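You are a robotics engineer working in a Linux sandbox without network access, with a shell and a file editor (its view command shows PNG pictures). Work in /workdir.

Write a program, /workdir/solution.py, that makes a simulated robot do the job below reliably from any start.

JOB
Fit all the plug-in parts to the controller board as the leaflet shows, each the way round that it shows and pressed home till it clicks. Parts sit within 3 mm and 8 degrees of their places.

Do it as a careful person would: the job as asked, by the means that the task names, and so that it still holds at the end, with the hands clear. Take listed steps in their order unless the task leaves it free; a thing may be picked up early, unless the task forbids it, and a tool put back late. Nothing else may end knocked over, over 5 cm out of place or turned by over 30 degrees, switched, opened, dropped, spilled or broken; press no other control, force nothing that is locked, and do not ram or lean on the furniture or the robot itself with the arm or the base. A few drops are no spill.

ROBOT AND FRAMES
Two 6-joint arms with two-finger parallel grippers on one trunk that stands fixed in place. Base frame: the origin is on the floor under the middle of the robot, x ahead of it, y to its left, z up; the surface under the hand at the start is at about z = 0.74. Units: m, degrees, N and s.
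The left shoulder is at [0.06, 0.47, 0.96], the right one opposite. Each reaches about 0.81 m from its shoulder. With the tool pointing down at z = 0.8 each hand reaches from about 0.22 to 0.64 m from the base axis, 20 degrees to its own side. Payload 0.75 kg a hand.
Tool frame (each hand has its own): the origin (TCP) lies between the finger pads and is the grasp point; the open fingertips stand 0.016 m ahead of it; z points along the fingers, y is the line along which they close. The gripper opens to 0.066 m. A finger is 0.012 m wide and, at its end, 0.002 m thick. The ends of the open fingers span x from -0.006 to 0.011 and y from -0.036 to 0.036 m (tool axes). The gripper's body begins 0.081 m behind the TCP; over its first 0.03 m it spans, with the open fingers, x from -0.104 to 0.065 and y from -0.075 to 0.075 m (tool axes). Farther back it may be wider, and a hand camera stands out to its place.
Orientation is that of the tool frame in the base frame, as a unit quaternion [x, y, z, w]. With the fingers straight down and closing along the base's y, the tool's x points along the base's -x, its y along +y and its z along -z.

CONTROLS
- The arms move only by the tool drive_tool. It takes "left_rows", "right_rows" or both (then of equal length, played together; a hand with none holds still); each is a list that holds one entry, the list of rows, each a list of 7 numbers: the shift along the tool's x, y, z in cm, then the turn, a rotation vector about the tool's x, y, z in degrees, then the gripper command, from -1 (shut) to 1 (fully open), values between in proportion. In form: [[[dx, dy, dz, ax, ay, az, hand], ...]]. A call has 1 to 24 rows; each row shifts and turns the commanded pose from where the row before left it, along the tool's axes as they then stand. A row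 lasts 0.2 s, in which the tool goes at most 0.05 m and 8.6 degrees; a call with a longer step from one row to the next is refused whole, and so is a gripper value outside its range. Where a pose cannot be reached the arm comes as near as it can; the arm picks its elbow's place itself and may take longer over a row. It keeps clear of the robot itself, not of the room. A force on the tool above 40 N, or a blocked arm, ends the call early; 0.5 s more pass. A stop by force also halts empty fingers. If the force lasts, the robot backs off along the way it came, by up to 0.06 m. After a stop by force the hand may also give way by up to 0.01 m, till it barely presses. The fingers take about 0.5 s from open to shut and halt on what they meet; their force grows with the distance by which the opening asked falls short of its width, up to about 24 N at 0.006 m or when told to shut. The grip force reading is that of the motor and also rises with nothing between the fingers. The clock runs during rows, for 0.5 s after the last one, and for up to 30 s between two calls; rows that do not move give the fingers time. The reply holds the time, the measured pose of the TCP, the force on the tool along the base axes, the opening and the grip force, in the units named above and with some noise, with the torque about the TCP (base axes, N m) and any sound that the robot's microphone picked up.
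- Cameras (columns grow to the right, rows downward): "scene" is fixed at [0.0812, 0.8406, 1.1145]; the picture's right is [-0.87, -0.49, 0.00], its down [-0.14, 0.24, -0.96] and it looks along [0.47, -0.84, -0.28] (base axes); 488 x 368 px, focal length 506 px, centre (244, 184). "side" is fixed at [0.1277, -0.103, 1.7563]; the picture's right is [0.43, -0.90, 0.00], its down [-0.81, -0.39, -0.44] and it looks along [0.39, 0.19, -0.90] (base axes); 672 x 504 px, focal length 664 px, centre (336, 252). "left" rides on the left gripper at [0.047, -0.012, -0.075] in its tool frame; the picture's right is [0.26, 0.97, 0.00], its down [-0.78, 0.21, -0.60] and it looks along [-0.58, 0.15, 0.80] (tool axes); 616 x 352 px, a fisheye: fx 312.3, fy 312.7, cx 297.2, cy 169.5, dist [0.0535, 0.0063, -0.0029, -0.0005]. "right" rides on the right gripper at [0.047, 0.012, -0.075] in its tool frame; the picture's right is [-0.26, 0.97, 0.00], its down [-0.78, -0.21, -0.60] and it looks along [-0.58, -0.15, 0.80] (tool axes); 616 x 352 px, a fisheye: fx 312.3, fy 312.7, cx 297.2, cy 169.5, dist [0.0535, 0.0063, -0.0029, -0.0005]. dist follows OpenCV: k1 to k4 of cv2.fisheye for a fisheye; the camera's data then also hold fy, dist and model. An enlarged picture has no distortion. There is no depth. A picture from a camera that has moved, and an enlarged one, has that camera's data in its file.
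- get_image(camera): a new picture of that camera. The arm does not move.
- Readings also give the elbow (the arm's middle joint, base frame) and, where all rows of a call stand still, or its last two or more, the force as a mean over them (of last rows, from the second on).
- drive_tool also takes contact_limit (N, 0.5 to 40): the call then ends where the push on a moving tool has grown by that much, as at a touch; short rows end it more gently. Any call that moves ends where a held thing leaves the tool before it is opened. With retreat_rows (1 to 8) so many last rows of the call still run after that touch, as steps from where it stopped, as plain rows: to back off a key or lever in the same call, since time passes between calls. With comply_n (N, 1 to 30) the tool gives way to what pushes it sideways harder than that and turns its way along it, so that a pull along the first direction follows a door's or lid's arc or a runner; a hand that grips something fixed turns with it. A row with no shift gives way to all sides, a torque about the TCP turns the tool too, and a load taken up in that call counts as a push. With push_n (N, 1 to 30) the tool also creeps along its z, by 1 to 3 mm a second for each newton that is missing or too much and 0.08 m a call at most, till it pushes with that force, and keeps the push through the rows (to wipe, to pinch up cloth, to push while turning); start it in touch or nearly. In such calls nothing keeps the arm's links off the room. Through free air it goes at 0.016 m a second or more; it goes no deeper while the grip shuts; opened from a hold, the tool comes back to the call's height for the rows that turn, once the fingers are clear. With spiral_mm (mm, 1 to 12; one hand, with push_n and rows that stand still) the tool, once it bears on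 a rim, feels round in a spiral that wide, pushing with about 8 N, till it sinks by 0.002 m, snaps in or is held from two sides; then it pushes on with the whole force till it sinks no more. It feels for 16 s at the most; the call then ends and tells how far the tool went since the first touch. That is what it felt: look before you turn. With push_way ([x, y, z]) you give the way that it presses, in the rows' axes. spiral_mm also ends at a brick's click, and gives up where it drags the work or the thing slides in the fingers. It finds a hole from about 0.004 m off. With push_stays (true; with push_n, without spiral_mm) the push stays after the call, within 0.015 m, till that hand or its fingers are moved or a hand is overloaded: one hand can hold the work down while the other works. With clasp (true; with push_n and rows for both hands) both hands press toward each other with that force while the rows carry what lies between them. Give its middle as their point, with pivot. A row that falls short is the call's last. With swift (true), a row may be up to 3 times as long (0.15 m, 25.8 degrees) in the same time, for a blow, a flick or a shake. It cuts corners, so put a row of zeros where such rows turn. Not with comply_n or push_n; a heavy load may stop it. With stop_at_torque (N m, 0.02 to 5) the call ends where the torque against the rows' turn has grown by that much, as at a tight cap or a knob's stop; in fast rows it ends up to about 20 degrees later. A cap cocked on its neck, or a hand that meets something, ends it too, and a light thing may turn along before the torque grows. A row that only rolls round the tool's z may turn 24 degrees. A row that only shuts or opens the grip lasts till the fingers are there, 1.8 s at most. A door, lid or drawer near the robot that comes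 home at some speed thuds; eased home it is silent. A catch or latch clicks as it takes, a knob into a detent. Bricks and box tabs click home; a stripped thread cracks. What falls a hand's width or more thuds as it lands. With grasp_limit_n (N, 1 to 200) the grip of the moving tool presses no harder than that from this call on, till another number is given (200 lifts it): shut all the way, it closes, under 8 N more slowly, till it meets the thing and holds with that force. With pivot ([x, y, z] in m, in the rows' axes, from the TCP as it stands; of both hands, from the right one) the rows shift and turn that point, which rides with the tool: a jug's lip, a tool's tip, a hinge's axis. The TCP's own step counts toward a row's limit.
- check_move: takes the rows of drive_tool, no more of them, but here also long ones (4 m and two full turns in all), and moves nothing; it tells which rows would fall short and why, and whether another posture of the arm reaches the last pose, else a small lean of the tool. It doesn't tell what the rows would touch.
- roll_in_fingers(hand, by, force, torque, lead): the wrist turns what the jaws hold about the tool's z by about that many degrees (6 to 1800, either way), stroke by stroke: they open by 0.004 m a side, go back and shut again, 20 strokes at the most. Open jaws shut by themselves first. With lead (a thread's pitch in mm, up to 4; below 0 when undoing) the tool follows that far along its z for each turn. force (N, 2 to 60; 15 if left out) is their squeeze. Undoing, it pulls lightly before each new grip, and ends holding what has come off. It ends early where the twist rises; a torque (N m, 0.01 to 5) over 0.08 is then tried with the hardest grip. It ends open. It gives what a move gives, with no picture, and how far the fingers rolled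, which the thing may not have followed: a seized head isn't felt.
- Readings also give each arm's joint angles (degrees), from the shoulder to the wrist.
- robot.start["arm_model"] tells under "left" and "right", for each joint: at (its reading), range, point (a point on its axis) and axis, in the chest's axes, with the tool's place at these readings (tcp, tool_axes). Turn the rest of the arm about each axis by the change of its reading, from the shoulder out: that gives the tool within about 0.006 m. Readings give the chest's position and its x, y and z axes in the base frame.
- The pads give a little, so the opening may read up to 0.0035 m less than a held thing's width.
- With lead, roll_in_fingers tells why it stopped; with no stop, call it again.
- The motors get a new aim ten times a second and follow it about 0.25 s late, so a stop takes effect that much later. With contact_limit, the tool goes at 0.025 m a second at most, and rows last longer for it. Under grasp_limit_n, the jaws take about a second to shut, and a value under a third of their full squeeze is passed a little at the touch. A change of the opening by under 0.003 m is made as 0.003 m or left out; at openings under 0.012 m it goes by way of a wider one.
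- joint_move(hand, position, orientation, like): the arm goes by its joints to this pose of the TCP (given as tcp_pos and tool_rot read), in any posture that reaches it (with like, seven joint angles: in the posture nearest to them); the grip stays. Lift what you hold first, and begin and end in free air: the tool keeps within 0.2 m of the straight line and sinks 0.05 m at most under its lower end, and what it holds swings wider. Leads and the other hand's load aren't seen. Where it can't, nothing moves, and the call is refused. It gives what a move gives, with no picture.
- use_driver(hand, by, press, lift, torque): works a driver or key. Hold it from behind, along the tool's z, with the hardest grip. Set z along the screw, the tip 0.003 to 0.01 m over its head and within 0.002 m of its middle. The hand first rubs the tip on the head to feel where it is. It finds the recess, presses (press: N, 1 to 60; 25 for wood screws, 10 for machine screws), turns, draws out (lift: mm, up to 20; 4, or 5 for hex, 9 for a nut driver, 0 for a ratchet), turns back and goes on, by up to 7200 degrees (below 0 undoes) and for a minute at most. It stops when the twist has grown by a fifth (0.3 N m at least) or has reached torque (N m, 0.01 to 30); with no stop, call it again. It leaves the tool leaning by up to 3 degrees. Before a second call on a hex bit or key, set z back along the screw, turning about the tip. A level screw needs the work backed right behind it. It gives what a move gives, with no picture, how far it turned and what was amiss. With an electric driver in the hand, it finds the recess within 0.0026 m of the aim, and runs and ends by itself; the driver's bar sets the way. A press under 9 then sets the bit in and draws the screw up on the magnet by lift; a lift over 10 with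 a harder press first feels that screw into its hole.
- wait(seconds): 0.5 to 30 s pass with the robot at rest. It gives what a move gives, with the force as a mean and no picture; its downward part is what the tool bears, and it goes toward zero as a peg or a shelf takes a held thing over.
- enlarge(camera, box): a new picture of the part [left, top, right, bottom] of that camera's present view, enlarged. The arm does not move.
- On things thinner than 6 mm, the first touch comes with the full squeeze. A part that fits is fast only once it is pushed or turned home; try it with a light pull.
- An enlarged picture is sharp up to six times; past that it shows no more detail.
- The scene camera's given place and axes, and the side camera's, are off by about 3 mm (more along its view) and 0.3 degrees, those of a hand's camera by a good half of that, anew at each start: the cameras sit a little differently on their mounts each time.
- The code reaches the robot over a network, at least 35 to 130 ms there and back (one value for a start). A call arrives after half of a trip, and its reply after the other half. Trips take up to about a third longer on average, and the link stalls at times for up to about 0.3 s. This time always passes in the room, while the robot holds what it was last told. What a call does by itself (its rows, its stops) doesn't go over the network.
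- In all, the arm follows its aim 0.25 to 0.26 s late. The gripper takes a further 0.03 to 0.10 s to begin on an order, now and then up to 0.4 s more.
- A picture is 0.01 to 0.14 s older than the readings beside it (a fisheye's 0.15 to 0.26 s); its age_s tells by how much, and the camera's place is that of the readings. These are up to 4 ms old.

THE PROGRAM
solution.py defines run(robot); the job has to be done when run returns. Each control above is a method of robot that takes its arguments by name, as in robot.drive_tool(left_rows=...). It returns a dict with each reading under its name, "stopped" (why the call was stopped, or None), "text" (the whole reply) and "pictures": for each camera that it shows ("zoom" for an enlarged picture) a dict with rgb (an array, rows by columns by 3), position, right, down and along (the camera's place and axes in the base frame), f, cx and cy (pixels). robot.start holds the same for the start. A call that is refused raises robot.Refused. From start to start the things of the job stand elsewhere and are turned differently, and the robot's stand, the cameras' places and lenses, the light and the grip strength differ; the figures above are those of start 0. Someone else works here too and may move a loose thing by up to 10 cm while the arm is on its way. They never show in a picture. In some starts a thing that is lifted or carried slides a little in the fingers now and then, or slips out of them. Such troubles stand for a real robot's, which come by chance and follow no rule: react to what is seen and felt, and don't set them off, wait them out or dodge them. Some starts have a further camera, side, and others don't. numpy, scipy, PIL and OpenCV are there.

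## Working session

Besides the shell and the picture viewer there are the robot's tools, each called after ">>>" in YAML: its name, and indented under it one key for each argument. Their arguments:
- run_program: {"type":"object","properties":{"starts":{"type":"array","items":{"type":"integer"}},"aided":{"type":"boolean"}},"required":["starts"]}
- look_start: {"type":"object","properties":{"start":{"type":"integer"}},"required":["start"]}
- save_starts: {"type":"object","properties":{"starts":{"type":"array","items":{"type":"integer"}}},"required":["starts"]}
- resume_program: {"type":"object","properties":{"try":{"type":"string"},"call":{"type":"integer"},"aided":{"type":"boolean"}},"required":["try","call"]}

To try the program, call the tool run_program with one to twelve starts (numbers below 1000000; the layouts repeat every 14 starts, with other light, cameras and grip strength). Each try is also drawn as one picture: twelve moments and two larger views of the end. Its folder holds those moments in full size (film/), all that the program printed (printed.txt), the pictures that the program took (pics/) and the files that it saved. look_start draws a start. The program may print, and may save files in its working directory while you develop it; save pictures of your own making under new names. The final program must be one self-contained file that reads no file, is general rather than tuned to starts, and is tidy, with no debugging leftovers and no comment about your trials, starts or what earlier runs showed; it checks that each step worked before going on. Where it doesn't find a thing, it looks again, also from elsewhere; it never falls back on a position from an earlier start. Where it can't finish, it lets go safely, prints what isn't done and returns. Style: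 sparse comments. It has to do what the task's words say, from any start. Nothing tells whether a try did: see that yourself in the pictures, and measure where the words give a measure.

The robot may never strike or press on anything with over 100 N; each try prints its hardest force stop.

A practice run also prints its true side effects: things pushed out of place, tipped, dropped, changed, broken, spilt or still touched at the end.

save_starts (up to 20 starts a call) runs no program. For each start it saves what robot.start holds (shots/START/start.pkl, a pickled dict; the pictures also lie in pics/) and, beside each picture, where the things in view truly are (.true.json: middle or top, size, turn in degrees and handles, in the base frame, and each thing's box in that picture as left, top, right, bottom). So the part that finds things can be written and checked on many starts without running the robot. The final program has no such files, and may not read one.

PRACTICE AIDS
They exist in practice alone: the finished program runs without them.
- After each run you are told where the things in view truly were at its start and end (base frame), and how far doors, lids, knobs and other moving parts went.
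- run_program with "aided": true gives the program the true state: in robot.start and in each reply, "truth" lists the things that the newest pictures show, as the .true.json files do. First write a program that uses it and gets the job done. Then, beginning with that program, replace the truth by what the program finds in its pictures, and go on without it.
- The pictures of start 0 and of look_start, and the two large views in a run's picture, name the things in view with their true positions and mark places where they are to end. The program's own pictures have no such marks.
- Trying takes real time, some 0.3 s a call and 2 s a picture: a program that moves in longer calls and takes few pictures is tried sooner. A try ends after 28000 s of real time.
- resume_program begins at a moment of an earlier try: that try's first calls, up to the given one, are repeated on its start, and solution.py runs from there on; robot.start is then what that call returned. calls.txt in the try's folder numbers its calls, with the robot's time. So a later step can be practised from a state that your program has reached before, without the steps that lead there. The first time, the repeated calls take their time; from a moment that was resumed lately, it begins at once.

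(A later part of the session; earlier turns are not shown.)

```bash
cd /workdir && cat src/vision.py src/search.py
```

```text
# ---------------------------------------------------------------- solids and pictures

# colour, how far the hue may stray, how far the brightness may stray
PAINTS = {
    'black': ((38, 38, 40), 0.16, 0.45), 'white': ((200, 200, 198), 0.10, 0.45), 'grey': ((120, 120, 125), 0.12, 0.5),
    'metal': ((150, 153, 156), 0.17, 1.0), 'gold': ((130, 108, 45), 0.33, 0.8), 'red': ((165, 38, 36), 0.30, 0.55),
    'purple': ((105, 52, 150), 0.22, 0.6), 'blue': ((42, 85, 185), 0.22, 0.6), 'yellow': ((200, 165, 40), 0.22, 0.6),
    'teal': ((35, 125, 130), 0.17, 0.55), 'orange': ((205, 112, 45), 0.22, 0.55), 'green': ((55, 140, 75), 0.18, 0.55),
    'pcb': ((42, 95, 55), 0.20, 0.5), 'pink': ((205, 150, 165), 0.12, 0.5), 'slate': ((62, 62, 66), 0.14, 0.5),
    'hole': ((14, 14, 15), 0.2, 0.4), 'mat': ((85, 113, 133), 0.08, 0.42), 'table': ((160, 160, 157), 0.06, 0.42),
    'wood': ((165, 135, 92), 0.10, 0.45),
}
PAINT_NAMES = list(PAINTS)


def tint(rgb):
    """Two hue values and a log brightness for each colour."""
    rgb = np.asarray(rgb, np.float32)
    r, g, b = rgb[..., 0], rgb[..., 1], rgb[..., 2]
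    m = (r + g + b) / 3 + 22
    return np.stack([(r - g) * 0.707 / m, (r + g - 2 * b) * 0.408 / m, np.log(m)], -1)


PAINT_TINT = tint([p[0] for p in PAINTS.values()])
PAINT_SPREAD = np.array([(p[1], p[1], p[2]) for p in PAINTS.values()], np.float32)


def likeness(tints, paint):
    d = (tints - PAINT_TINT[paint]) / PAINT_SPREAD[paint]
    return np.exp(-0.5 * (d[..., 0] ** 2 + d[..., 1] ** 2 + d[..., 2] ** 2))


def box(x, y, z0, sx, sy, z1, paint, bevel=0.0, weight=1.0):
    return (x - sx / 2, y - sy / 2, z0), (x + sx / 2, y + sy / 2, z1), paint, False, bevel, weight


def disc(x, y, z0, size, z1, paint, bevel=0.0, weight=1.0):
    return (x - size / 2, y - size / 2, z0), (x + size / 2, y + size / 2, z1), paint, True, bevel, weight


def cross(a, b):
    return np.stack([a[..., 1] * b[..., 2] - a[..., 2] * b[..., 1], a[..., 2] * b[..., 0] - a[..., 0] * b[..., 2],
                     a[..., 0] * b[..., 1] - a[..., 1] * b[..., 0]], -1)


def dot(a, b):
    return np.einsum('...i,...i->...', a, b)


def units(a):
    return a / (np.sqrt(dot(a, a))[..., None] + 1e-12)


class Shape:
    """A rigid thing of upright boxes and cylinders, given in mm."""

    def __init__(self, solids):
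        self.lo = np.array([s[0] for s in solids]) / 1000
        self.hi = np.array([s[1] for s in solids]) / 1000
        self.paint = np.array([PAINT_NAMES.index(s[2]) for s in solids])
        self.round = np.array([s[3] for s in solids])
        self.trust = np.array([s[5] for s in solids])
        self.middle = (self.lo.min(0) + self.hi.max(0)) / 2
        self.size = self.hi.max(0) - self.lo.min(0)
        edges = [e + (i,) for i, s in enumerate(solids) if s[5] > 0 for e in self.edges_of(i, s[4] / 1000)]
        self.e0, self.e1, self.na, self.nb, self.bevel, self.kind, self.solid = map(np.array, zip(*edges))
        self.length = np.linalg.norm(self.e1 - self.e0, axis=1)

    def edges_of(self, i, r):
        """Ends, the normals of both faces, the rounding and the kind (0 corner, 1 print, 2 flank of a cylinder)."""
        lo, hi = self.lo[i], self.hi[i]
        mid, half = (lo + hi) / 2, (hi - lo) / 2 - r
        flat = (hi - lo) < 1e-4
        kind = int(flat.any())
        if self.round[i]:
            ring = [np.array([np.cos(a), np.sin(a), 0]) for a in np.linspace(0, 2 * np.pi, 21)]
            for s in (1,) if kind else (1, -1):
                c = mid + s * half[2] * Z
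                for a, b in zip(ring, ring[1:]):
                    yield c + a * half[0] * 1.008, c + b * half[0] * 1.008, s * Z, unit(a + b), r, kind
                if not kind:
                    yield c, 2 * mid - c, X, -X, half[0] + r, 2
            return
        for k in np.flatnonzero(~flat):
            a, b = sorted(np.delete(np.arange(3), k), key=lambda j: not flat[j])
            for sa in (np.sign(mid[a]) or 1,) if kind else (1, -1):
                for sb in (1, -1):
                    na, nb, run = sa * np.eye(3)[a], sb * np.eye(3)[b], half * np.eye(3)[k]
                    c = mid + half * (na + nb)
                    yield c - run, c + run, na, nb, r, kind

    def hits(self, eye, rays):
        """For each ray and solid, where the ray enters (in ray lengths); inf for a miss."""
        rays = np.where(np.abs(rays) < 1e-9, 1e-9, rays).astype(np.float32)
        near, far = [], []
        for k in range(3):
            a = np.outer(1 / rays[:, k], (self.lo[:, k] - eye[k]).astype(np.float32))
            b = np.outer(1 / rays[:, k], (self.hi[:, k] - eye[k]).astype(np.float32))
            near.append(np.minimum(a, b))
            far.append(np.maximum(a, b))
        if self.round.any():
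            c = ((self.lo + self.hi) / 2 - eye)[self.round, :2]
            radius = (self.hi - self.lo)[self.round, 0] / 2
            aa = dot(rays[:, :2], rays[:, :2])[:, None]
            t = rays[:, :2] @ c.T / aa
            left = t * t - (dot(c, c) - radius ** 2) / aa
            near[0][:, self.round] = np.where(left > 0, t - np.sqrt(np.abs(left)), np.inf)
            far[0][:, self.round] = t + np.sqrt(np.abs(left))
        enter = np.maximum(np.maximum(near[0], near[1]), near[2])
        return np.where((enter <= np.minimum(np.minimum(far[0], far[1]), far[2])) & (enter > 0), enter, np.inf)

    def hides(self, eye, pts):
        return self.hits(eye, pts - eye).min(1) < 1

    def edge_points(self, eye, e, t):
        """The seen point at the fraction t of each edge e, and the way out of the solid there."""
        run = self.e1[e] - self.e0[e]
        core = self.e0[e] + t[:, None] * run
        fa, fb = dot(self.na[e], eye - core), dot(self.nb[e], eye - core)
        kind = self.kind[e]
        crease = (fa > 0) & (fb > 0) & (kind == 0)
        out = units(cross(run, core - eye))
        hint = np.where((kind == 1)[:, None], self.nb[e], self.na[e] + self.nb[e])
        out *= np.where(dot(out, hint) < 0, -1, 1)[:, None]
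        pts = core + self.bevel[e][:, None] * np.where(crease[:, None], units(hint), out)
        faces = np.where(kind == 1, fa > 0, (fa > 0) | (fb > 0) | (kind == 2))
        return pts, out, crease, faces

    def outline(self, eye, spacing, keep=None):
        """Points on the edges seen from eye, with the paints inside and outside (-1: unknown)."""
        n = np.maximum(self.length / spacing, 0)
        count = np.floor(np.cumsum(n) + 0.5).astype(int)
        count = np.diff(count, prepend=0)
        e = np.repeat(np.arange(len(n)), count)
        t = (np.arange(len(e)) - np.repeat(np.cumsum(count) - count, count) + 0.5) / count[e]
        pts, out, crease, ok = self.edge_points(eye, e, t)
        if keep is not None:
            ok &= keep(pts)
        e, t, pts, out, crease = e[ok], t[ok], pts[ok], out[ok], crease[ok]
        depth = self.hits(eye, pts + 6e-5 * out - eye)
        depth[np.arange(len(e)), self.solid[e]] = np.inf
        first = depth.argmin(1)
        reach = depth[np.arange(len(e)), first]
        ok = reach > 1 - 3e-4 / np.linalg.norm(pts - eye, axis=1)
        inner = self.paint[self.solid[e]]
        outer = np.where(crease, inner, np.where(np.isfinite(reach), self.paint[first], -1))
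        weight = self.trust[self.solid[e]] * np.where(inner == outer, 0.35, 1.0)
        found = dict(e=e, t=t, pts=pts, out=out, inner=inner, outer=outer, weight=weight)
        return {k: v[ok] for k, v in found.items()}


class View:
    """A pinhole picture with its camera's pose."""

    def __init__(self, rgb, f, cx, cy, pose):
        self.rgb, self.f, self.centre, self.pose = rgb.astype(np.float32), f, np.array([cx, cy]), pose
        self.levels = [self.rgb]
        self.seen = None

    def level(self, k):
        while len(self.levels) <= k:
            self.levels.append(cv2.pyrDown(self.levels[-1]))
        return self.levels[k]

    def pixels(self, cam_pts):
        return self.centre + self.f * cam_pts[..., :2] / np.maximum(cam_pts[..., 2:], 1e-3)

    def project(self, pts):
        return self.pixels(apply(inv(self.pose), pts))

    def rays(self, uv):
        d = (np.asarray(uv, float) - self.centre) / self.f
        return np.concatenate([d, np.ones(d.shape[:-1] + (1,))], -1) @ self.pose[:3, :3].T

    def ground(self, uv, z):
        d = self.rays(uv)
        return self.pose[:3, 3] + d * ((z - self.pose[2, 3]) / d[..., 2])[..., None]

    def inside(self, uv, border=4):
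        h, w = self.rgb.shape[:2]
        ok = (uv[..., 0] > border) & (uv[..., 1] > border) & (uv[..., 0] < w - border) & (uv[..., 1] < h - border)
        if self.seen is not None:
            ok &= self.seen[np.clip(uv[..., 1], 0, h - 1).astype(int), np.clip(uv[..., 0], 0, w - 1).astype(int)] > 0
        return ok

    def sample(self, uv, level=0):
        uv = (uv / 2 ** level).astype(np.float32)
        return cv2.remap(self.level(level), uv[..., 0], uv[..., 1], cv2.INTER_LINEAR, borderMode=cv2.BORDER_REPLICATE)


REACH = 9


def edge_evidence(view, shape, T, level, others=(), count=260):
    """How well the picture shows each edge point of the shape, at each offset across the edge."""
    C = inv(view.pose) @ T
    eye = inv(C)[:3, 3]
    span = np.linalg.norm(eye - shape.middle)
    spacing = max(np.sum(np.sort(shape.size)[1:]) * 5 / count, 3 * span / view.f) if shape.size.max() < 0.1 else \
        max(5e-4, span * 3200 / view.f / count)
    o = shape.outline(eye, spacing, lambda p: view.inside(view.pixels(apply(C, p))))
    ok = np.ones(len(o['e']), bool)
    for other, U in others:
        ok &= ~other.hides(apply(inv(U), view.pose[:3, 3]), apply(inv(U) @ T, o['pts'] + 4e-4 * o['out']))
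    o = {k: v[ok] for k, v in o.items()}
    if len(o['e']) < 12:
        return None
    cam = apply(C, o['pts'])
    o['uv'] = view.pixels(cam)
    run = view.pixels(cam + 1e-4 * units(shape.e1 - shape.e0)[o['e']] @ C[:3, :3].T) - o['uv']
    o['weight'] = o['weight'] * np.clip(np.linalg.norm(run, axis=1) * cam[:, 2] / view.f / 1e-4 * 1.5, 0, 1)
    run = units(run)
    normal = np.stack([run[:, 1], -run[:, 0]], 1)
    o['normal'] = normal * np.sign(dot(normal, view.pixels(cam + 1e-4 * o['out'] @ C[:3, :3].T) - o['uv']))[:, None]
    step = 2 ** level
    line = o['uv'][:, None] + o['normal'][:, None] * (step * np.arange(-REACH - 2, REACH + 3))[None, :, None]
    along = max(step, 2) * run[:, None]
    rgb = (view.sample(line, level) + view.sample(line + along, level) + view.sample(line - along, level)) / 3
    jump = np.linalg.norm(rgb[:, 3:-1] - rgb[:, 1:-3], axis=2) / (rgb[:, 2:-2].mean(2) + 50)
    tints = tint(rgb)
    inner, outer = o['inner'][:, None], o['outer'][:, None]
    fits = 0.08 + likeness(tints[:, :-4], inner)
    beyond = np.where(outer < 0, 1.15 - likeness(tints[:, 4:], inner) * (inner != PAINT_NAMES.index('metal')) * 0.8,
                      0.15 + likeness(tints[:, 4:], np.maximum(outer, 0)))
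    a, b, c = jump[:, :-2], jump[:, 1:-1], jump[:, 2:]
    peak = (b >= a) & (b > c)
    o['offset'] = step * (np.arange(-REACH + 1, REACH) + np.where(peak, 0.5 * (a - c) / np.minimum(a - 2 * b + c, -1e-6), 0))
    o['strength'] = peak * b * b / (b * b + 0.12 ** 2) * np.sqrt(fits * beyond)[:, 1:-1]
    return o


def fit_pose(view, shape, T, spread, levels=(2, 1, 0), others=(), count=260, prior=None):
    """Refine the pose T. spread is a 6x6 matrix whose columns span the likely error (shift, turn; base axes)."""
    prior = T if prior is None else prior
    stiff = np.linalg.inv(spread @ spread.T)
    quality, covariance = 0.0, spread @ spread.T
    for level in levels:
        o = edge_evidence(view, shape, T, level, others, count)
        if o is None:
            return T, 0.0, covariance
        step = 2 ** level
        pivot = apply(T, shape.middle)
        pts = apply(T, o['pts'])
        cam = apply(inv(view.pose), pts)
        grad = np.concatenate([o['normal'], -dot(o['normal'], cam[:, :2] / cam[:, 2:])[:, None]], 1) * view.f / cam[:, 2:]
        grad = grad @ view.pose[:3, :3].T
        J = np.concatenate([grad, cross(pts - pivot, grad)], 1)
        off = np.concatenate([pivot - apply(prior, shape.middle), rotvec(T[:3, :3] @ prior[:3, :3].T)])
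        d = np.zeros(6)
        for width in (4.0, 3.0, 2.0, 1.4, 1.0, 0.8) if level else (3.0, 2.0, 1.3, 0.9, 0.7, 0.7):
            miss = o['offset'] - (J @ d)[:, None]
            vote = o['strength'] ** 2 * np.exp(-0.5 * (miss / (width * step)) ** 2)
            total = vote.sum(1)
            w = o['weight'] * total / (total + 0.08) / (2.0 * step * max(width, 1)) ** 2
            target = (vote * o['offset']).sum(1) / (total + 1e-9)
            H = (J.T * w) @ J + stiff
            d = np.linalg.solve(H, (J.T * w) @ target - stiff @ off)
        covariance = np.linalg.inv(H)
        miss = o['offset'] - (J @ d)[:, None]
        quality = np.average((o['strength'] * np.exp(-0.5 * (miss / (1.1 * step)) ** 2)).max(1), weights=o['weight'])
        turn = rot(d[3:])
        T = frame(turn, pivot + d[:3] - turn @ pivot) @ T
    return T, quality, covariance


def loose(shift, turn):
    return np.diag(np.concatenate([np.ones(3) * shift, np.ones(3) * turn * RAD]))


# ---------------------------------------------------------------- finding a part's pose from scratch

def facing(d):
    """Camera axes that look along d."""
    right = unit(np.cross(d, Z if abs(d[2]) < 0.9 else X))
    return np.stack([right, np.cross(d, right), d], 1)


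def paint_odds(tints, paint):
    ground = np.max([likeness(tints, PAINT_NAMES.index(n)) for n in ('mat', 'table', 'wood')], 0)
    like = likeness(tints, paint)
    return like / (like + 0.7 * ground + 0.1)


def body_points(shape, eye, pitch):
    """Seen surface points with their paints, and points of a ring around the silhouette."""
    R = facing(unit(shape.middle - eye))
    n = int((np.linalg.norm(shape.size) * 0.55 + 0.003) / pitch)
    grid = np.stack(np.meshgrid(np.arange(-n, n + 1), np.arange(-n, n + 1)), -1) * pitch
    pts = (shape.middle + grid @ R[:, :2].T).reshape(-1, 3)
    depth = shape.hits(eye, pts - eye)
    first, hit = depth.argmin(1), np.isfinite(depth.min(1))
    mask = hit.reshape(grid.shape[:2]).astype(np.uint8)
    away = cv2.distanceTransform(1 - mask, cv2.DIST_L2, 3).ravel() * pitch
    ring = (away > 0.0013) & (away < 0.0013 + 1.3 * pitch)
    return eye + (pts[hit] - eye) * depth.min(1)[hit, None], shape.paint[first[hit]], pts[ring]


class Finder:
    """Outlines of a shape from all sides, to be tried against a picture."""
    SIDES, TURNS, SCALE, SIZE, RANGE = 260, 30, 1500, 144, 0.13

    def __init__(self, shape):
        self.shape = shape
        self.paints = sorted(set(shape.paint))
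        self.main = shape.paint[0]
        rng = np.random.default_rng(0)
        index, axes = [], []
        for i in range(self.SIDES):
            h = 1 - (2 * i + 1) / self.SIDES
            R = facing(np.array([np.sqrt(1 - h * h) * np.cos(i * 2.39996), np.sqrt(1 - h * h) * np.sin(i * 2.39996), h]))
            eye = shape.middle - self.RANGE * R[:, 2]

            def flat(p):
                c = (p - eye) @ R
                return (c[:, 0] + 1j * c[:, 1]) / c[:, 2] * self.RANGE * self.SCALE

            o = shape.outline(eye, 0.0012)
            pick = self.choose(o['weight'], 72)
            edge = flat(o['pts'][pick])
            run = flat(o['pts'][pick] + 1e-4 * units(shape.e1 - shape.e0)[o['e'][pick]]) - edge
            body, paint, ring = body_points(shape, eye, 0.0013)
            pick = rng.permutation(len(body))[np.arange(44) % len(body)]
            ring = ring[self.choose(np.ones(len(ring)), 24)]
            spots = np.concatenate([edge, flat(body[pick]), flat(ring)])
            for k in range(self.TURNS):
                a = 2 * np.pi * k / self.TURNS
                layer = np.concatenate([np.round((np.angle(run) + a + np.pi / 2) / np.pi * 8) % 8,
                                        8 + np.searchsorted(self.paints, paint[pick]), np.full(24, 8 + len(self.paints))])
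                z = spots * np.exp(1j * a) + (1 + 1j) * self.SIZE / 2
                index.append(((layer * self.SIZE + np.round(z.imag)) * self.SIZE + np.round(z.real)).astype(np.int32))
                axes.append(rz(a) @ R.T)
        self.index, self.axes = np.array(index), np.array(axes, np.float32)

    @staticmethod
    def choose(weights, n):
        total = np.cumsum(weights)
        return np.searchsorted(total, (np.arange(n) + 0.5) / n * total[-1])

    def guesses(self, view, point, allowed=None):
        """Scores and poses of all orientations, for a part whose middle lies near the point."""
        eye = view.pose[:3, 3]
        R = facing(unit(point - eye))
        grid = (np.stack(np.meshgrid(np.arange(self.SIZE), np.arange(self.SIZE)), -1) - self.SIZE / 2) / self.SCALE
        uv = view.project(point + grid @ R[:, :2].T)
        level = int(np.clip(np.log2(view.f / np.linalg.norm(point - eye) / self.SCALE), 0, 3))
        rgb = view.sample(uv, level)
        seen = view.inside(uv)
        gx, gy = cv2.Sobel(rgb, -1, 1, 0) / 4, cv2.Sobel(rgb, -1, 0, 1) / 4
        xx, xy, yy = dot(gx, gx), dot(gx, gy), dot(gy, gy)
        jump = (xx + yy) / (rgb.mean(2) + 50) ** 2
        jump, angle = seen * jump / (jump + 0.15 ** 2), 0.5 * np.arctan2(2 * xy, xx - yy)
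        layers = [cv2.GaussianBlur(cv2.dilate((jump * np.cos(angle - k * np.pi / 8) ** 8).astype(np.float32),
                                              np.ones((3, 3))), (0, 0), 0.8) for k in range(8)]
        tints = tint(rgb)
        layers += [np.where(seen, paint_odds(tints, p), 0.4) for p in self.paints]
        layers.append(1 - layers[8 + self.paints.index(self.main)])
        flat = (np.clip(layers, 0, 1) * 255).astype(np.uint8).ravel()
        moves = np.array([(x, y) for x in range(-10, 11, 2) for y in range(-10, 11, 2) if x * x + y * y <= 100])
        table = np.stack([np.roll(flat, -(y * self.SIZE + x)) for x, y in moves], 1)
        axes = R.astype(np.float32) @ self.axes
        use = np.arange(len(axes)) if allowed is None else np.flatnonzero(allowed(axes))
        score = np.concatenate([table[self.index[use[k:k + 500]]].sum(1, dtype=np.uint16) for k in range(0, len(use), 500)])
        middles = point + moves[score.argmax(1)] / self.SCALE @ R[:, :2].T
        return score.max(1) / 255 / self.index.shape[1], axes[use], middles


def colour_match(view, shape, T):
    """How well the paints of the shape at T agree with the picture, inside and around it."""
    body, paint, ring = body_points(shape, apply(inv(T), view.pose[:3, 3]), 0.0009)
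    uv, around = view.project(apply(T, body)), view.project(apply(T, ring))
    ok, free = view.inside(uv), view.inside(around)
    if ok.sum() < 10 or free.sum() < 5:
        return 0.0
    inner = paint_odds(tint(view.sample(uv[ok][None], 1)[0]), paint[ok]).mean()
    leak = paint_odds(tint(view.sample(around[free][None], 1)[0]), shape.paint[0]).mean()
    return inner - 0.6 * leak
```

```bash
cd /workdir && cat exp/devarm.py exp/pmodels.py exp/bundle.py dev.py; cat tmp/t.py
```

```text
import pickle, time
np.set_printoptions(precision=4,suppress=True,linewidth=200)
LOG=[]
class DArm:
    def __init__(s, robot, h):
        s.robot,s.h=robot,h
        s.chain=Chain(robot.start['arm_model'][h], np.array([0,0,0.96]))
        s.read(robot.start); s.cmd=s.pose.copy(); s.qc=s.q.copy(); s.grip=1.0
    def read(s,r):
        s.r=r
        s.pose=frame(Rotation.from_quat(r[s.h+'_tool_rot']).as_matrix(), r[s.h+'_tcp_pos'])
        s.q=np.array(r[s.h+'_joint angles'])[Chain.USED]*RAD
    def rows(s,poses,grip=None,**kw):
        if grip is not None: s.grip=grip
        for k in range(0,len(poses),24):
            rows=[]
            for T in poses[k:k+24]:
                D=inv(s.cmd)@T
                rows.append([*(D[:3,3]*100).tolist(),*(rotvec(D)/RAD).tolist(),s.grip]); s.cmd=T.copy()
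            r=s.robot.drive_tool(**{s.h+'_rows':[rows]},**kw); s.read(r)
            q=s.chain.nearest(s.cmd,s.qc)
            if q is not None: s.qc=q
            LOG.append(dict(kind='move',h=s.h,cmd=s.cmd.copy(),qc=s.qc.copy(),r={k:v for k,v in r.items() if k not in('truth',)}))
            if r['stopped']: print('STOP',r['stopped']); break
        return r
    def line(s,T,step=0.03,hold=1,**kw):
        d,a=gap(s.cmd,T); n=int(max(1,np.ceil(max(d/step,a/(7*RAD)))))
        A=s.cmd.copy()
        return s.rows([blend(A,T,(i+1)/n) for i in range(n)]+[T]*hold,**kw)
    def joints(s,q,hold=1,**kw):
        q0=s.qc.copy(); n=1
        while True:
            P=[s.chain.fk(q0+(q-q0)*i/n) for i in range(n+1)]
            g=np.array([gap(a,b) for a,b in zip(P,P[1:])])
            if g[:,0].max()<0.04 and g[:,1].max()<7.5*RAD and np.abs(q-q0).max()/n<12*RAD: break
            n+=1
        s.qc=q.copy()
        return s.rows(P[1:]+[P[-1]]*hold,**kw)
    def go(s,T,**kw):
        q=s.chain.nearest(T,s.qc,3*RAD)
        if q is None: print('unreachable',T[:3,3]); return None
        return s.joints(q,**kw)
    def pic(s,box=None,tag='',cam=None):
        cam=cam or s.h
        r=s.robot.enlarge(camera=cam,box=box) if box is not None else s.robot.get_image(camera=cam)
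        p=list(r['pictures'].values())[0]
        LOG.append(dict(kind='pic',h=s.h,cam=cam,tag=tag,pic=p,cmd=s.cmd.copy(),q=s.q.copy(),qc=s.qc.copy(),pose=s.pose.copy(),truth=r.get('truth'),r={k:v for k,v in s.r.items() if k!='truth'}))
        return p
def tool(p,az,tilt,roll=0):
    return frame(rz(az*RAD)@ry(np.pi-tilt*RAD)@rz(roll*RAD),p)
def save(): pickle.dump(LOG,open('log.pkl','wb'))
def zoomat(A,cam,p,size,tag):
    c=A.robot.start['pictures'][cam]; d=np.array(p)-c['position']; z=d@c['along']
    u=c['cx']+c['f']*(d@c['right'])/z; v=c['cy']+c['f']*(d@c['down'])/z; h=size/2*c['f']/z
    H,W=c['rgb'].shape[:2]
    b=[int(max(0,u-h*1.33)),int(max(0,v-h)),int(min(W,u+h*1.33)),int(min(H,v+h))]
    if b[2]-b[0]>10 and b[3]-b[1]>10: A.pic(b,tag,cam)
def closeup(A,p,tag,views=((0,10),(35,25),(-35,35))):
    p=np.array(p); d=p-A.chain.shoulder; az=np.arctan2(d[1],d[0])/RAD
    for da,t in views:
        for tt in (t,t+8,t+16,t+24):
            T=tool(p,az+da,tt); T=T@frame(None,[0.014,0,-0.036])
            if A.chain.nearest(T,A.qc,3*RAD) is not None: break
        else: continue
        A.go(shifted(T,[0,0,0.03]),hold=0); A.line(T,hold=2)
        A.pic([215,45,395,225],tag)
    A.line(shifted(A.cmd,[0,0,0.05]),hold=0)
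# parametric models for dimension calibration
def pins(P,n,along_x=False):
    out=[]
    for s in (1,-1):
        out.append(box(s*P['row'],0,P['pin'],P['hw'],P['hl'],P['z0'],'black',0.2,0.7))
        for k in range(n): out.append(box(s*P['row'],(k-(n-1)/2)*2.54,0,0.64,0.64,P['pin'],'gold',0,0.25))
    if along_x: out=[((a[1],a[0],a[2]),(b[1],b[0],b[2]))+tuple(r) for a,b,*r in out]
    return out
PM={}
PM['driver']=(dict(w=23,l=30,row=9.5,pin=6,z0=8.5,z1=10.1,hw=2.5,hl=28,cw=9,cl=14,cy=-1,cz=12.4,ty=11,td=5,tz=14),
  lambda P,c='purple':[box(0,0,P['z0'],P['w'],P['l'],P['z1'],c,0.25),box(0,P['cy'],P['z1'],P['cw'],P['cl'],P['cz'],'black',0.25),disc(0,P['ty'],P['z1'],P['td'],P['tz'],'white',0.25)]+pins(P,11))
PM['cpu']=(dict(w=51,l=23,row=9.5,pin=6,z0=8.5,z1=10.1,hw=2.5,hl=48.3,cw=10,cl=10,cx=5,cz=11.6,ux=-21,uw=8,ul=8,uz=13.5,bx=16,bw=4,bz=12),
  lambda P:[box(0,0,P['z0'],P['w'],P['l'],P['z1'],'teal',0.25),box(P['cx'],0,P['z1'],P['cw'],P['cl'],P['cz'],'black',0.25),box(P['ux'],0,P['z1'],P['uw'],P['ul'],P['uz'],'metal',0.4),box(P['bx'],0,P['z1'],P['bw'],P['bw'],P['bz'],'white',0.25)]+pins(P,19,True))
PM['reg']=(dict(w=23,l=25,row=9.5,pin=6,z0=8.5,z1=10.1,hw=2.5,hl=23,cw=12,cl=12,cy=-5,cz=16,ty=7,td=7,tz=18.5),
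  lambda P:[box(0,0,P['z0'],P['w'],P['l'],P['z1'],'white',0.25),box(0,P['cy'],P['z1'],P['cw'],P['cl'],P['cz'],'black',1.2),disc(0,P['ty'],P['z1'],P['td'],P['tz'],'metal',0.5)]+pins(P,9))
PM['sink']=(dict(w=14,l=14,h=17,rz=2,bz=5,rw=2,fw=1.2),
  lambda P:[box(0,0,P['rz'],P['w'],P['l'],P['bz'],'metal',0.15)]+[box(s*(P['w']-P['rw'])/2,0,0,P['rw'],P['l'],P['rz'],'metal',0.15) for s in (1,-1)]+[box(k*(P['w']-P['fw'])/4,0,P['bz'],P['fw'],P['l'],P['h'],'metal',0.15) for k in range(-2,3)])
PM['plug']=(dict(w=22,l=12,h=21,tw=19.5,tl=7.5,tz=8,hp=5.08,hw=3,h0=12,h1=15.5,sd=3.4),
  lambda P:[box(0,0,P['tz'],P['w'],P['l'],P['h'],'green',0.8),box(0,0,0,P['tw'],P['tl'],P['tz']+0.8,'green',0.8)]+[box((k-1.5)*P['hp'],-P['l']/2-0.02,P['h0'],P['hw'],0.04,P['h1'],'black') for k in range(4)]+[disc((k-1.5)*P['hp'],0,P['h'],P['sd'],P['h']+0.04,'metal') for k in range(4)])
PM['relay']=(dict(w=22,l=16,h=29,z0=8,bx=7.5,bl=9,bw=0.8),
  lambda P:[box(0,0,P['z0'],P['w'],P['l'],P['h'],'orange',0.9)]+[box(s*P['bx'],0,0,P['bw'],P['bl'],P['z0'],'metal',0.1,0.6) for s in (1,-1)])
PM['fuse']=(dict(w=19,l=6,h=19,z0=6.5,bx=4.6,bl=0.8,bw=5.2),
  lambda P,c='blue':[box(0,0,P['z0'],P['w'],P['l'],P['h'],c,0.7)]+[box(s*P['bx'],0,0,P['bw'],P['bl'],P['z0'],'metal',0.1,0.6) for s in (1,-1)])
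PM['knob']=(dict(d=18,h=16,hd=6.5),
  lambda P:[disc(0,0,0,P['d'],P['h'],'black',0.5),disc(0,0,0,P['hd'],-0.04,'black')][:1])
PM['stand']=(dict(w=30,l=16,h=9,sw=16,sl=2),
  lambda P:[box(0,0,0,P['w'],P['l'],P['h'],'pink',0.3),box(0,0,P['h'],P['sw'],P['sl'],P['h']+0.04,'black')])
def board(P):
    z=P['z']; S=[box(0,0,0,230,155,P['bz'],'slate',0.8,0.3),box(0,0,z-1.6,P['pw'],P['pl'],z,'pcb',0.2)]
    def pat(x,y,w,l,c,k=1): return box(x,y,z,w,l,z+0.02*k,c)
    def hdr(x,y,w,l,h,sw,sl): return [box(x,y,z,w,l,h,'black',0.2),box(x,y,h,sw,sl,h+0.04,'black',0,2)]
    for k,c in enumerate(('red','purple','blue','yellow')):
        x=P['dx']+k*P['dp']
        S+=[pat(x,P['dy'],P['dpw'],P['dpl'],c),disc(x,P['doty'],z,P['dotd'],z+0.04,'white')]
        for s in (1,-1): S+=hdr(x+s*P['row'],P['dy'],P['hw'],P['dl'],P['hz'],P['sw'],P['dsl'])
        S+=[box(P['mx']+k*P['dp'],P['my'],z,P['mw'],P['ml'],P['mz'],'green',0.2),box(P['mx']+k*P['dp'],P['my'],P['mz'],P['miw'],P['mil'],P['mz']+0.04,'pcb')]
    S+=[pat(P['cx'],P['cy'],P['cpw'],P['cpl'],'teal'),pat(P['ux'],P['cy'],P['uw'],P['ul'],'white')]
    for s in (1,-1): S+=hdr(P['cx'],P['cy']+s*P['row'],P['cl'],P['hw'],P['hz'],P['csl'],P['sw'])
    S+=[pat(P['rx'],P['ry'],P['rpw'],P['rpl'],'white'),disc(P['rx'],P['rdy'],z,P['rdd'],z+0.04,'grey'),pat(P['rx'],P['rqy'],P['rq'],P['rq'],'black',2)]
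    for s in (1,-1): S+=hdr(P['rx']+s*P['row'],P['ry'],P['hw'],P['rl'],P['hz'],P['sw'],P['rsl'])
    for y,c in ((P['fy0'],'red'),(P['fy1'],'blue')): S+=[pat(P['fx'],y,P['fpw'],P['fpl'],c)]+hdr(P['fx'],y,P['fw'],P['fl'],P['fz'],P['fsw'],P['fsl'])
    for s in (1,-1): S+=hdr(P['ex']+s*P['er'],P['ey'],P['ew'],P['el'],P['ez'],P['esw'],P['esl'])
    S+=[box(P['jx'],P['jy'],z,P['jw'],P['jw'],P['jz'],'metal',0.4),disc(P['jx'],P['jy'],P['jz'],P['jd'],P['jh'],'metal',0.6)]
    return S
PM['board']=(dict(z=21.6,bz=12,pw=210,pl=135,dx=-80,dp=40,dy=6,dpw=29,dpl=35,doty=17,dotd=6,row=9.5,hw=4,dl=29.8,hz=30,sw=1.5,dsl=27,mx=-80,my=53,mw=23.4,ml=11,mz=30,miw=20.4,mil=8.2,
  cx=-65.5,cy=-43,cpw=58,cpl=29,ux=-98,uw=6,ul=9,cl=49.7,csl=47,rx=-2,ry=-43,rpw=29,rpl=30,rdy=-35.4,rdd=6.5,rqy=-47,rq=11,rl=24.4,rsl=22,fx=84,fy0=50.4,fy1=10.4,fpw=30,fpl=16,fw=22,fl=8,fz=30,fsw=15,fsl=1.6,
  ex=84.5,ey=-42,er=7.6,ew=9.5,el=16,ez=31,esw=1.6,esl=10,jx=42,jy=-43,jw=13,jz=28,jd=6,jh=41),board)
def mk(n,P=None,*a): return Shape(PM[n][1](P or PM[n][0],*a))
def bundle(n,P,views,fixed=(),iters=4,count=900,levels=(1,0),args=None,psig=1.0):
    """views: list of [view,T,spread,prior]; refines P and the poses."""
    keys=[k for k in P if k not in fixed]; P0=dict(P)
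    args=args or [()]*len(views)
    for it in range(iters):
        cache={}
        Hs=np.eye(len(keys))/psig**2; bs=-np.array([P[k]-P0[k] for k in keys])/psig**2
        for V,a in zip(views,args):
            if a not in cache: cache[a]=(mk(n,P,*a),[mk(n,{**P,k:P[k]+0.01},*a) for k in keys])
            sh,sh2=cache[a]
            v=V[0]; V[1],q,_=fit_pose(v,sh,V[1],V[2],levels,count=count,prior=V[3]); T=V[1]
            lv=1 if it<1 else 0
            o=edge_evidence(v,sh,T,lv,count=count)
            eye=apply(inv(T),v.pose[:3,3]); pts=apply(T,o['pts']); cam=apply(inv(v.pose),pts)
            g=np.concatenate([o['normal'],-dot(o['normal'],cam[:,:2]/cam[:,2:])[:,None]],1)*v.f/cam[:,2:]@v.pose[:3,:3].T
            piv=apply(T,sh.middle)
            J=np.concatenate([g,cross(pts-piv,g)],1)
            K=np.stack([dot(g,apply(T,s.edge_points(eye,o['e'],o['t'])[0])-pts)/0.01 for s in sh2],1)
            wd=(6,3,2,1.5,1.2,1.0)[min(it,5)]
            vote=o['strength']**2*np.exp(-.5*(o['offset']/wd)**2); tot=vote.sum(1); w=o['weight']*tot/(tot+.08)/4
            r=(vote*o['offset']).sum(1)/(tot+1e-9)
            st=np.linalg.inv(V[2]@V[2].T); off=np.concatenate([piv-apply(V[3],sh.middle),rotvec(T[:3,:3]@V[3][:3,:3].T)])
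            A=(J.T*w)@J+st; Bm=(J.T*w)@K; Ai=np.linalg.inv(A)
            Hs+=(K.T*w)@K-Bm.T@Ai@Bm; bs+=(K.T*w)@r-Bm.T@Ai@((J.T*w)@r-st@off)
            V[4:]=[q]
        d=np.linalg.solve(Hs,bs)
        for k,x in zip(keys,d): P[k]+=x
    sd=np.sqrt(np.diag(np.linalg.inv(Hs)))
    print(n,' '.join('%s=%.2f(%.0f)'%(k,P[k],100*s) for k,s in zip(keys,sd)))
    print('quality',np.round([V[4] for V in views],2))
    return P
exec(open('/workdir/src/base.py').read())
import json, pickle, glob
from PIL import Image
np.set_printoptions(precision=4,suppress=True,linewidth=200)
def loadpic(f):
    p={k:(np.array(v) if isinstance(v,list) else v) for k,v in json.load(open(f[:-4]+'.json')).items()}
    p['rgb']=np.array(Image.open(f).convert('RGB')); return p
def camT(p):
    R=np.stack([p['right'],p['down'],p['along']],1); u,_,v=np.linalg.svd(R)
    return frame(u@v,p['position'])
def proj(p,pts,T=None):
    c=apply(inv(camT(p) if T is None else T),pts)
    return np.stack([p['cx']+p['f']*c[...,0]/c[...,2],p['cy']+p['f']*c[...,1]/c[...,2]],-1)
def back(p,uv,z,T=None):
    T=camT(p) if T is None else T; uv=np.array(uv,float)
    d=np.stack([(uv[...,0]-p['cx'])/p['f'],(uv[...,1]-p['cy'])/p['f'],np.ones(uv.shape[:-1])],-1)@T[:3,:3].T
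    return T[:3,3]+d*((z-T[2,3])/d[...,2])[...,None]
def tri(obs):
    A=np.zeros((3,3));b=np.zeros(3)
    for p,uv in obs:
        T=camT(p); d=unit(T[:3,:3]@[(uv[0]-p['cx'])/p['f'],(uv[1]-p['cy'])/p['f'],1]); M=np.eye(3)-np.outer(d,d); A+=M;b+=M@T[:3,3]
    return np.linalg.solve(A,b)
def lastrun(): return sorted(glob.glob('/workdir/runs/*'))[-1]
exec(open('/workdir/src/vision.py').read())
def mkview(p,gain=1): return View(p['rgb']*np.asarray(gain,np.float32),p['f'],p['cx']-.5,p['cy']-.5,camT(p))
def draw(view,items,up=1):
    im=np.clip(view.rgb,0,255).astype(np.uint8).copy()
    if up!=1: im=cv2.resize(im,None,fx=up,fy=up,interpolation=cv2.INTER_CUBIC)
    for sh,T,*c in items:
        o=sh.outline(apply(inv(T),view.pose[:3,3]),0.0004 if sh.size.max()<.1 else .0007)
        for u,v in (view.project(apply(T,o['pts']))+.5)*up:
            if 0<=u<im.shape[1] and 0<=v<im.shape[0]: im[int(v),int(u)]=c[0] if c else (255,255,0)
    return im
def sheet(ims,cols,out,scale=1):
    if scale!=1: ims=[cv2.resize(i,None,fx=scale,fy=scale,interpolation=cv2.INTER_AREA) for i in ims]
    h=max(i.shape[0] for i in ims);w=max(i.shape[1] for i in ims)
    W=np.zeros((h*((len(ims)+cols-1)//cols),w*cols,3),np.uint8)
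    for k,i in enumerate(ims): W[k//cols*h:k//cols*h+i.shape[0],k%cols*w:k%cols*w+i.shape[1]]=i
    Image.fromarray(W).save(out)
def label(im,t): cv2.putText(im,t,(3,14),0,0.45,(0,0,0),3); cv2.putText(im,t,(3,14),0,0.45,(255,255,255),1); return im
exec(open('dev.py').read()); exec(open('src/search.py').read()); exec(open('exp/pmodels.py').read())
import time
F={}
def getF(n,*a):
    if (n,a) not in F: t0=time.time(); F[n,a]=Finder(mk(n,None,*a)); print('build',n,time.time()-t0)
    return F[n,a]
def locate(v,f,p,K=10):
    sc,ax,mid=f.guesses(v,p); out=[]; used=[]
    for i in np.argsort(-sc)[:400]:
        if any(np.trace(ax[i].T@u)>1+2*np.cos(22*RAD) for u in used): continue
        used.append(ax[i]); R=rot(rotvec(ax[i].astype(float)))
        T=frame(R,mid[i]-R@f.shape.middle)
        T,q,_=fit_pose(v,f.shape,T,loose(.006,15),(2,2,1,1,0),count=140)
        out.append((q+.5*colour_match(v,f.shape,T),q,sc[i],T))
        if len(used)>=K: break
    return sorted(out,key=lambda o:-o[0])
L=[l for l in pickle.load(open('runs/007_start4/log.pkl','rb')) if l['kind']=='pic']
cen=[(340,265),(335,280),(335,285),(295,270),(315,250),(350,275),(285,260),(345,270),(345,250),(285,250),(320,260),(335,270),(290,285),(325,245),(335,280),
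     (238,265),(240,265),(195,235),(245,265),(235,265),(175,245),(240,270),(245,260),(225,270),(215,240),(245,245),(150,265),(315,175),(320,205),(160,195),(255,225),(255,210),(150,210)]
ims=[];out=[]
for l,c in zip(L,cen):
    v=mkview(l['pic']); f=getF(l['tag']); t0=time.time()
    p=v.ground(c,0.76 if l['tag']!='fuse' else 0.744)
    r=locate(v,f,p); T=r[0][3]
    print(l['tag'],'%.2f'%(time.time()-t0),[np.round(x[:3],2).tolist() for x in r[:3]],(apply(T,f.shape.middle)-p)*1000,T[2,:3])
    ims.append(draw(v,[(f.shape,T)])[max(0,c[1]-160):,max(0,c[0]-160):][:320,:320]); out.append((l['tag'],(),l['pic'],T))
pickle.dump(out,open('tmp/fits7.pkl','wb'))
sheet(ims,7,'tmp/a.png',.7)
```

View /workdir/start0/pics/000_side.png

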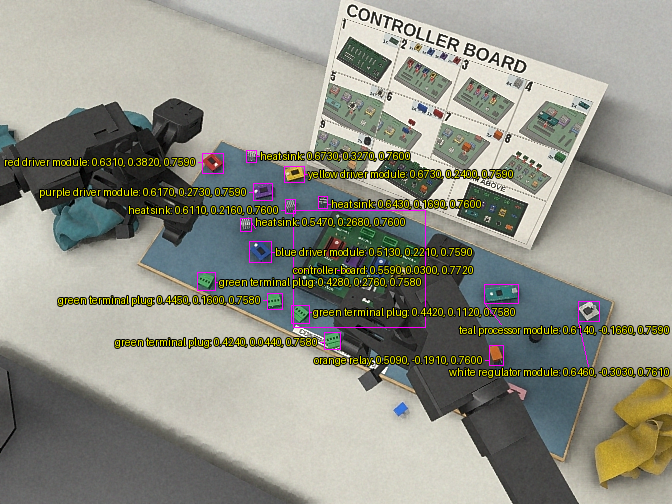

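View /workdir/tmp/a.png

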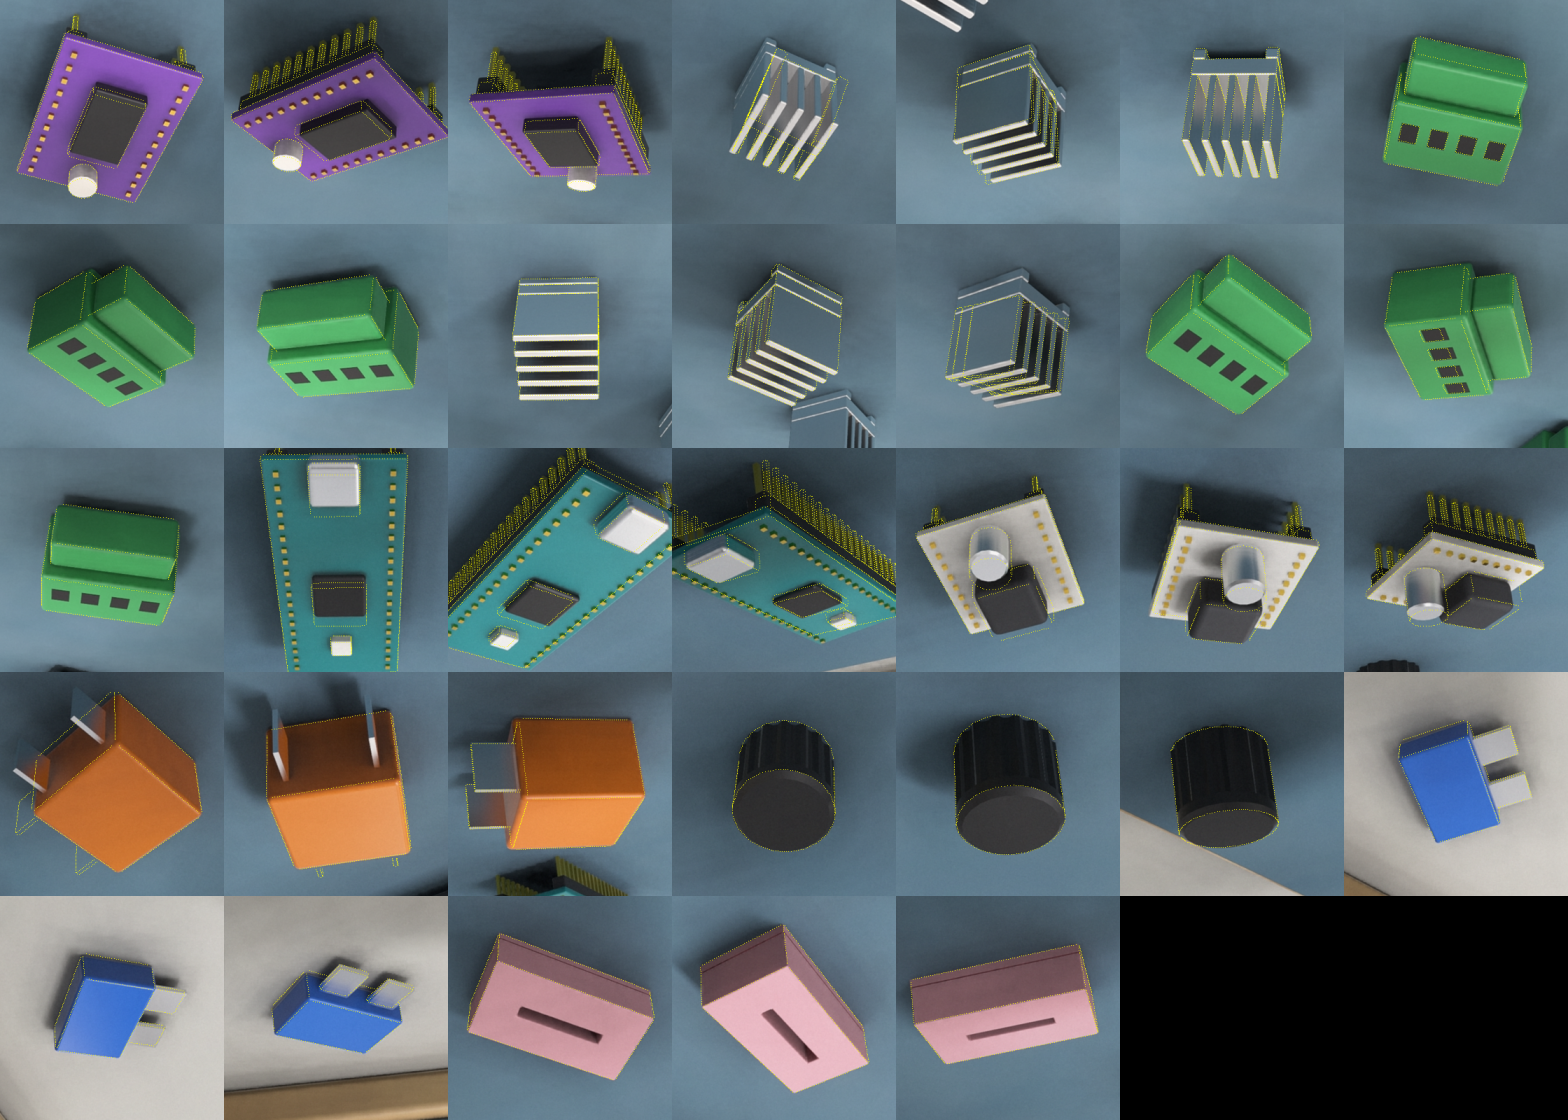

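```bash
cd /workdir && cat start0/pics/000_left.json; echo; cat shots/0/pics/000_side.true.json | head -c 1500; ls runs runs/007_start4 runs/008_start1 tmp; cat exp/e2.py exp/e3.py
```

```text
{"position": [0.3438, 0.2646, 1.0848], "right": [-0.2554, 0.9668, 0.015], "down": [0.7862, 0.1986, 0.5852], "along": [0.5628, 0.1613, -0.8107], "f": 312.3, "cx": 297.2, "cy": 169.5, "fy": 312.7, "dist": [0.0535, 0.0063, -0.0029, -0.0005], "model": "fisheye", "age_s": 0.244}
{"time_s": 0.0, "things": [{"name": "controller board", "centre": [0.559, 0.03, 0.772], "size": [0.23, 0.155, 0.041], "yaw": -90.0, "tilt": 0, "foot_top_z": [0.752, 0.793], "box": [293, 210, 425, 327]}, {"name": "red driver module", "centre": [0.631, 0.382, 0.759], "size": [0.023, 0.03, 0.014], "yaw": 159.0, "tilt": 0, "foot_top_z": [0.752, 0.766], "box": [202, 153, 223, 173]}, {"name": "heat sink", "centre": [0.547, 0.268, 0.76], "size": [0.014, 0.014, 0.017], "yaw": 129.0, "tilt": 0, "foot_top_z": [0.752, 0.769], "box": [240, 218, 251, 231]}, {"name": "green terminal plug", "centre": [0.445, 0.16, 0.758], "size": [0.022, 0.012, 0.021], "yaw": -56.0, "tilt": 90, "foot_top_z": [0.752, 0.764], "box": [267, 293, 282, 309]}, {"name": "purple driver module", "centre": [0.617, 0.273, 0.759], "size": [0.023, 0.03, 0.014], "yaw": 42.0, "tilt": 0, "foot_top_z": [0.752, 0.766], "box": [253, 183, 272, 200]}, {"name": "heat sink", "centre": [0.673, 0.327, 0.76], "size": [0.014, 0.014, 0.017], "yaw": 122.0, "tilt": 0, "foot_top_z": [0.752, 0.769], "box": [246, 150, 256, 162]}, {"name": "green terminal plug", "centre": [0.424, 0.044, 0.758], "size": [0.022, 0.012, 0.021], "yaw": 131.0, "tilt": 90, "foot_top_z": [0.752, 0.764], "box": [324, 332, 340, 349]}, {"name": "blue driver module", "centre": [0.513, 0.221, 0.759], "size":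 [0.023, 0.03, 0.014], "yaw": -23.0, "tilt": 0, "foot_top_z": [0.752, 0.766], "box": [249, 241, 271, 262]}, {"name": "heat sink", "centre": [0.611, 0.216, 0.76], "siruns:
002_start0
003_start2
005_start0
006_start0
007_start4
008_start1
008_start2
008_start7
008_start8
009_start0

runs/007_start4:
calls.txt
film
film.png
log.pkl
pics
printed.txt
solution.py

runs/008_start1:
calls.txt
film
film.png
log.pkl
pics
printed.txt
solution.py

tmp:
Pboard.pkl
a.png
b.png
fits7.pkl
leaf1.png
leaf5.png
leaf9.png
side0.png
side12.png
side4.png
side8.png
t.py
def run(robot):
    t0=time.time()
    L,R=DArm(robot,'left'),DArm(robot,'right')
    for t in robot.start['truth'][1:]:
        if t['tilt']!=(90 if t['name'][:5] in('green','orang') else 0):
            A=L if t['centre'][1]>0 else R
            closeup(A,t['centre'],t['name'],((0,10),(25,30)))
    if abs(robot.start['truth'][0]['yaw']-133)<2: closeup(R,[0.5117,-0.3667,0.75],'knob',((0,5),(25,30)))
    save(); print(time.strftime('%X',time.gmtime(t0)),time.time()-t0)
def run(robot):
    L,R=DArm(robot,'left'),DArm(robot,'right')
    R.go(tool([0.35,-0.4,1.0],0,0))
    L.go(tool([0.50,0.17,0.85],-35,0),grip=-1,hold=2)
    L.line(tool([0.50,0.17,0.78],-35,0),hold=2); print(L.pose[:3,3],L.r['left_ft_force'])
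    for y in (0.15,0.135,0.12,0.10,0.08):
        L.line(tool([0.50,y,0.78],-35,0),step=0.005,hold=2); print(L.pose[:3,3],L.r['left_mean force'])
    L.line(shifted(L.cmd,[0,0.03,0]))
    L.line(shifted(L.cmd,[0,0,0.1]))
```

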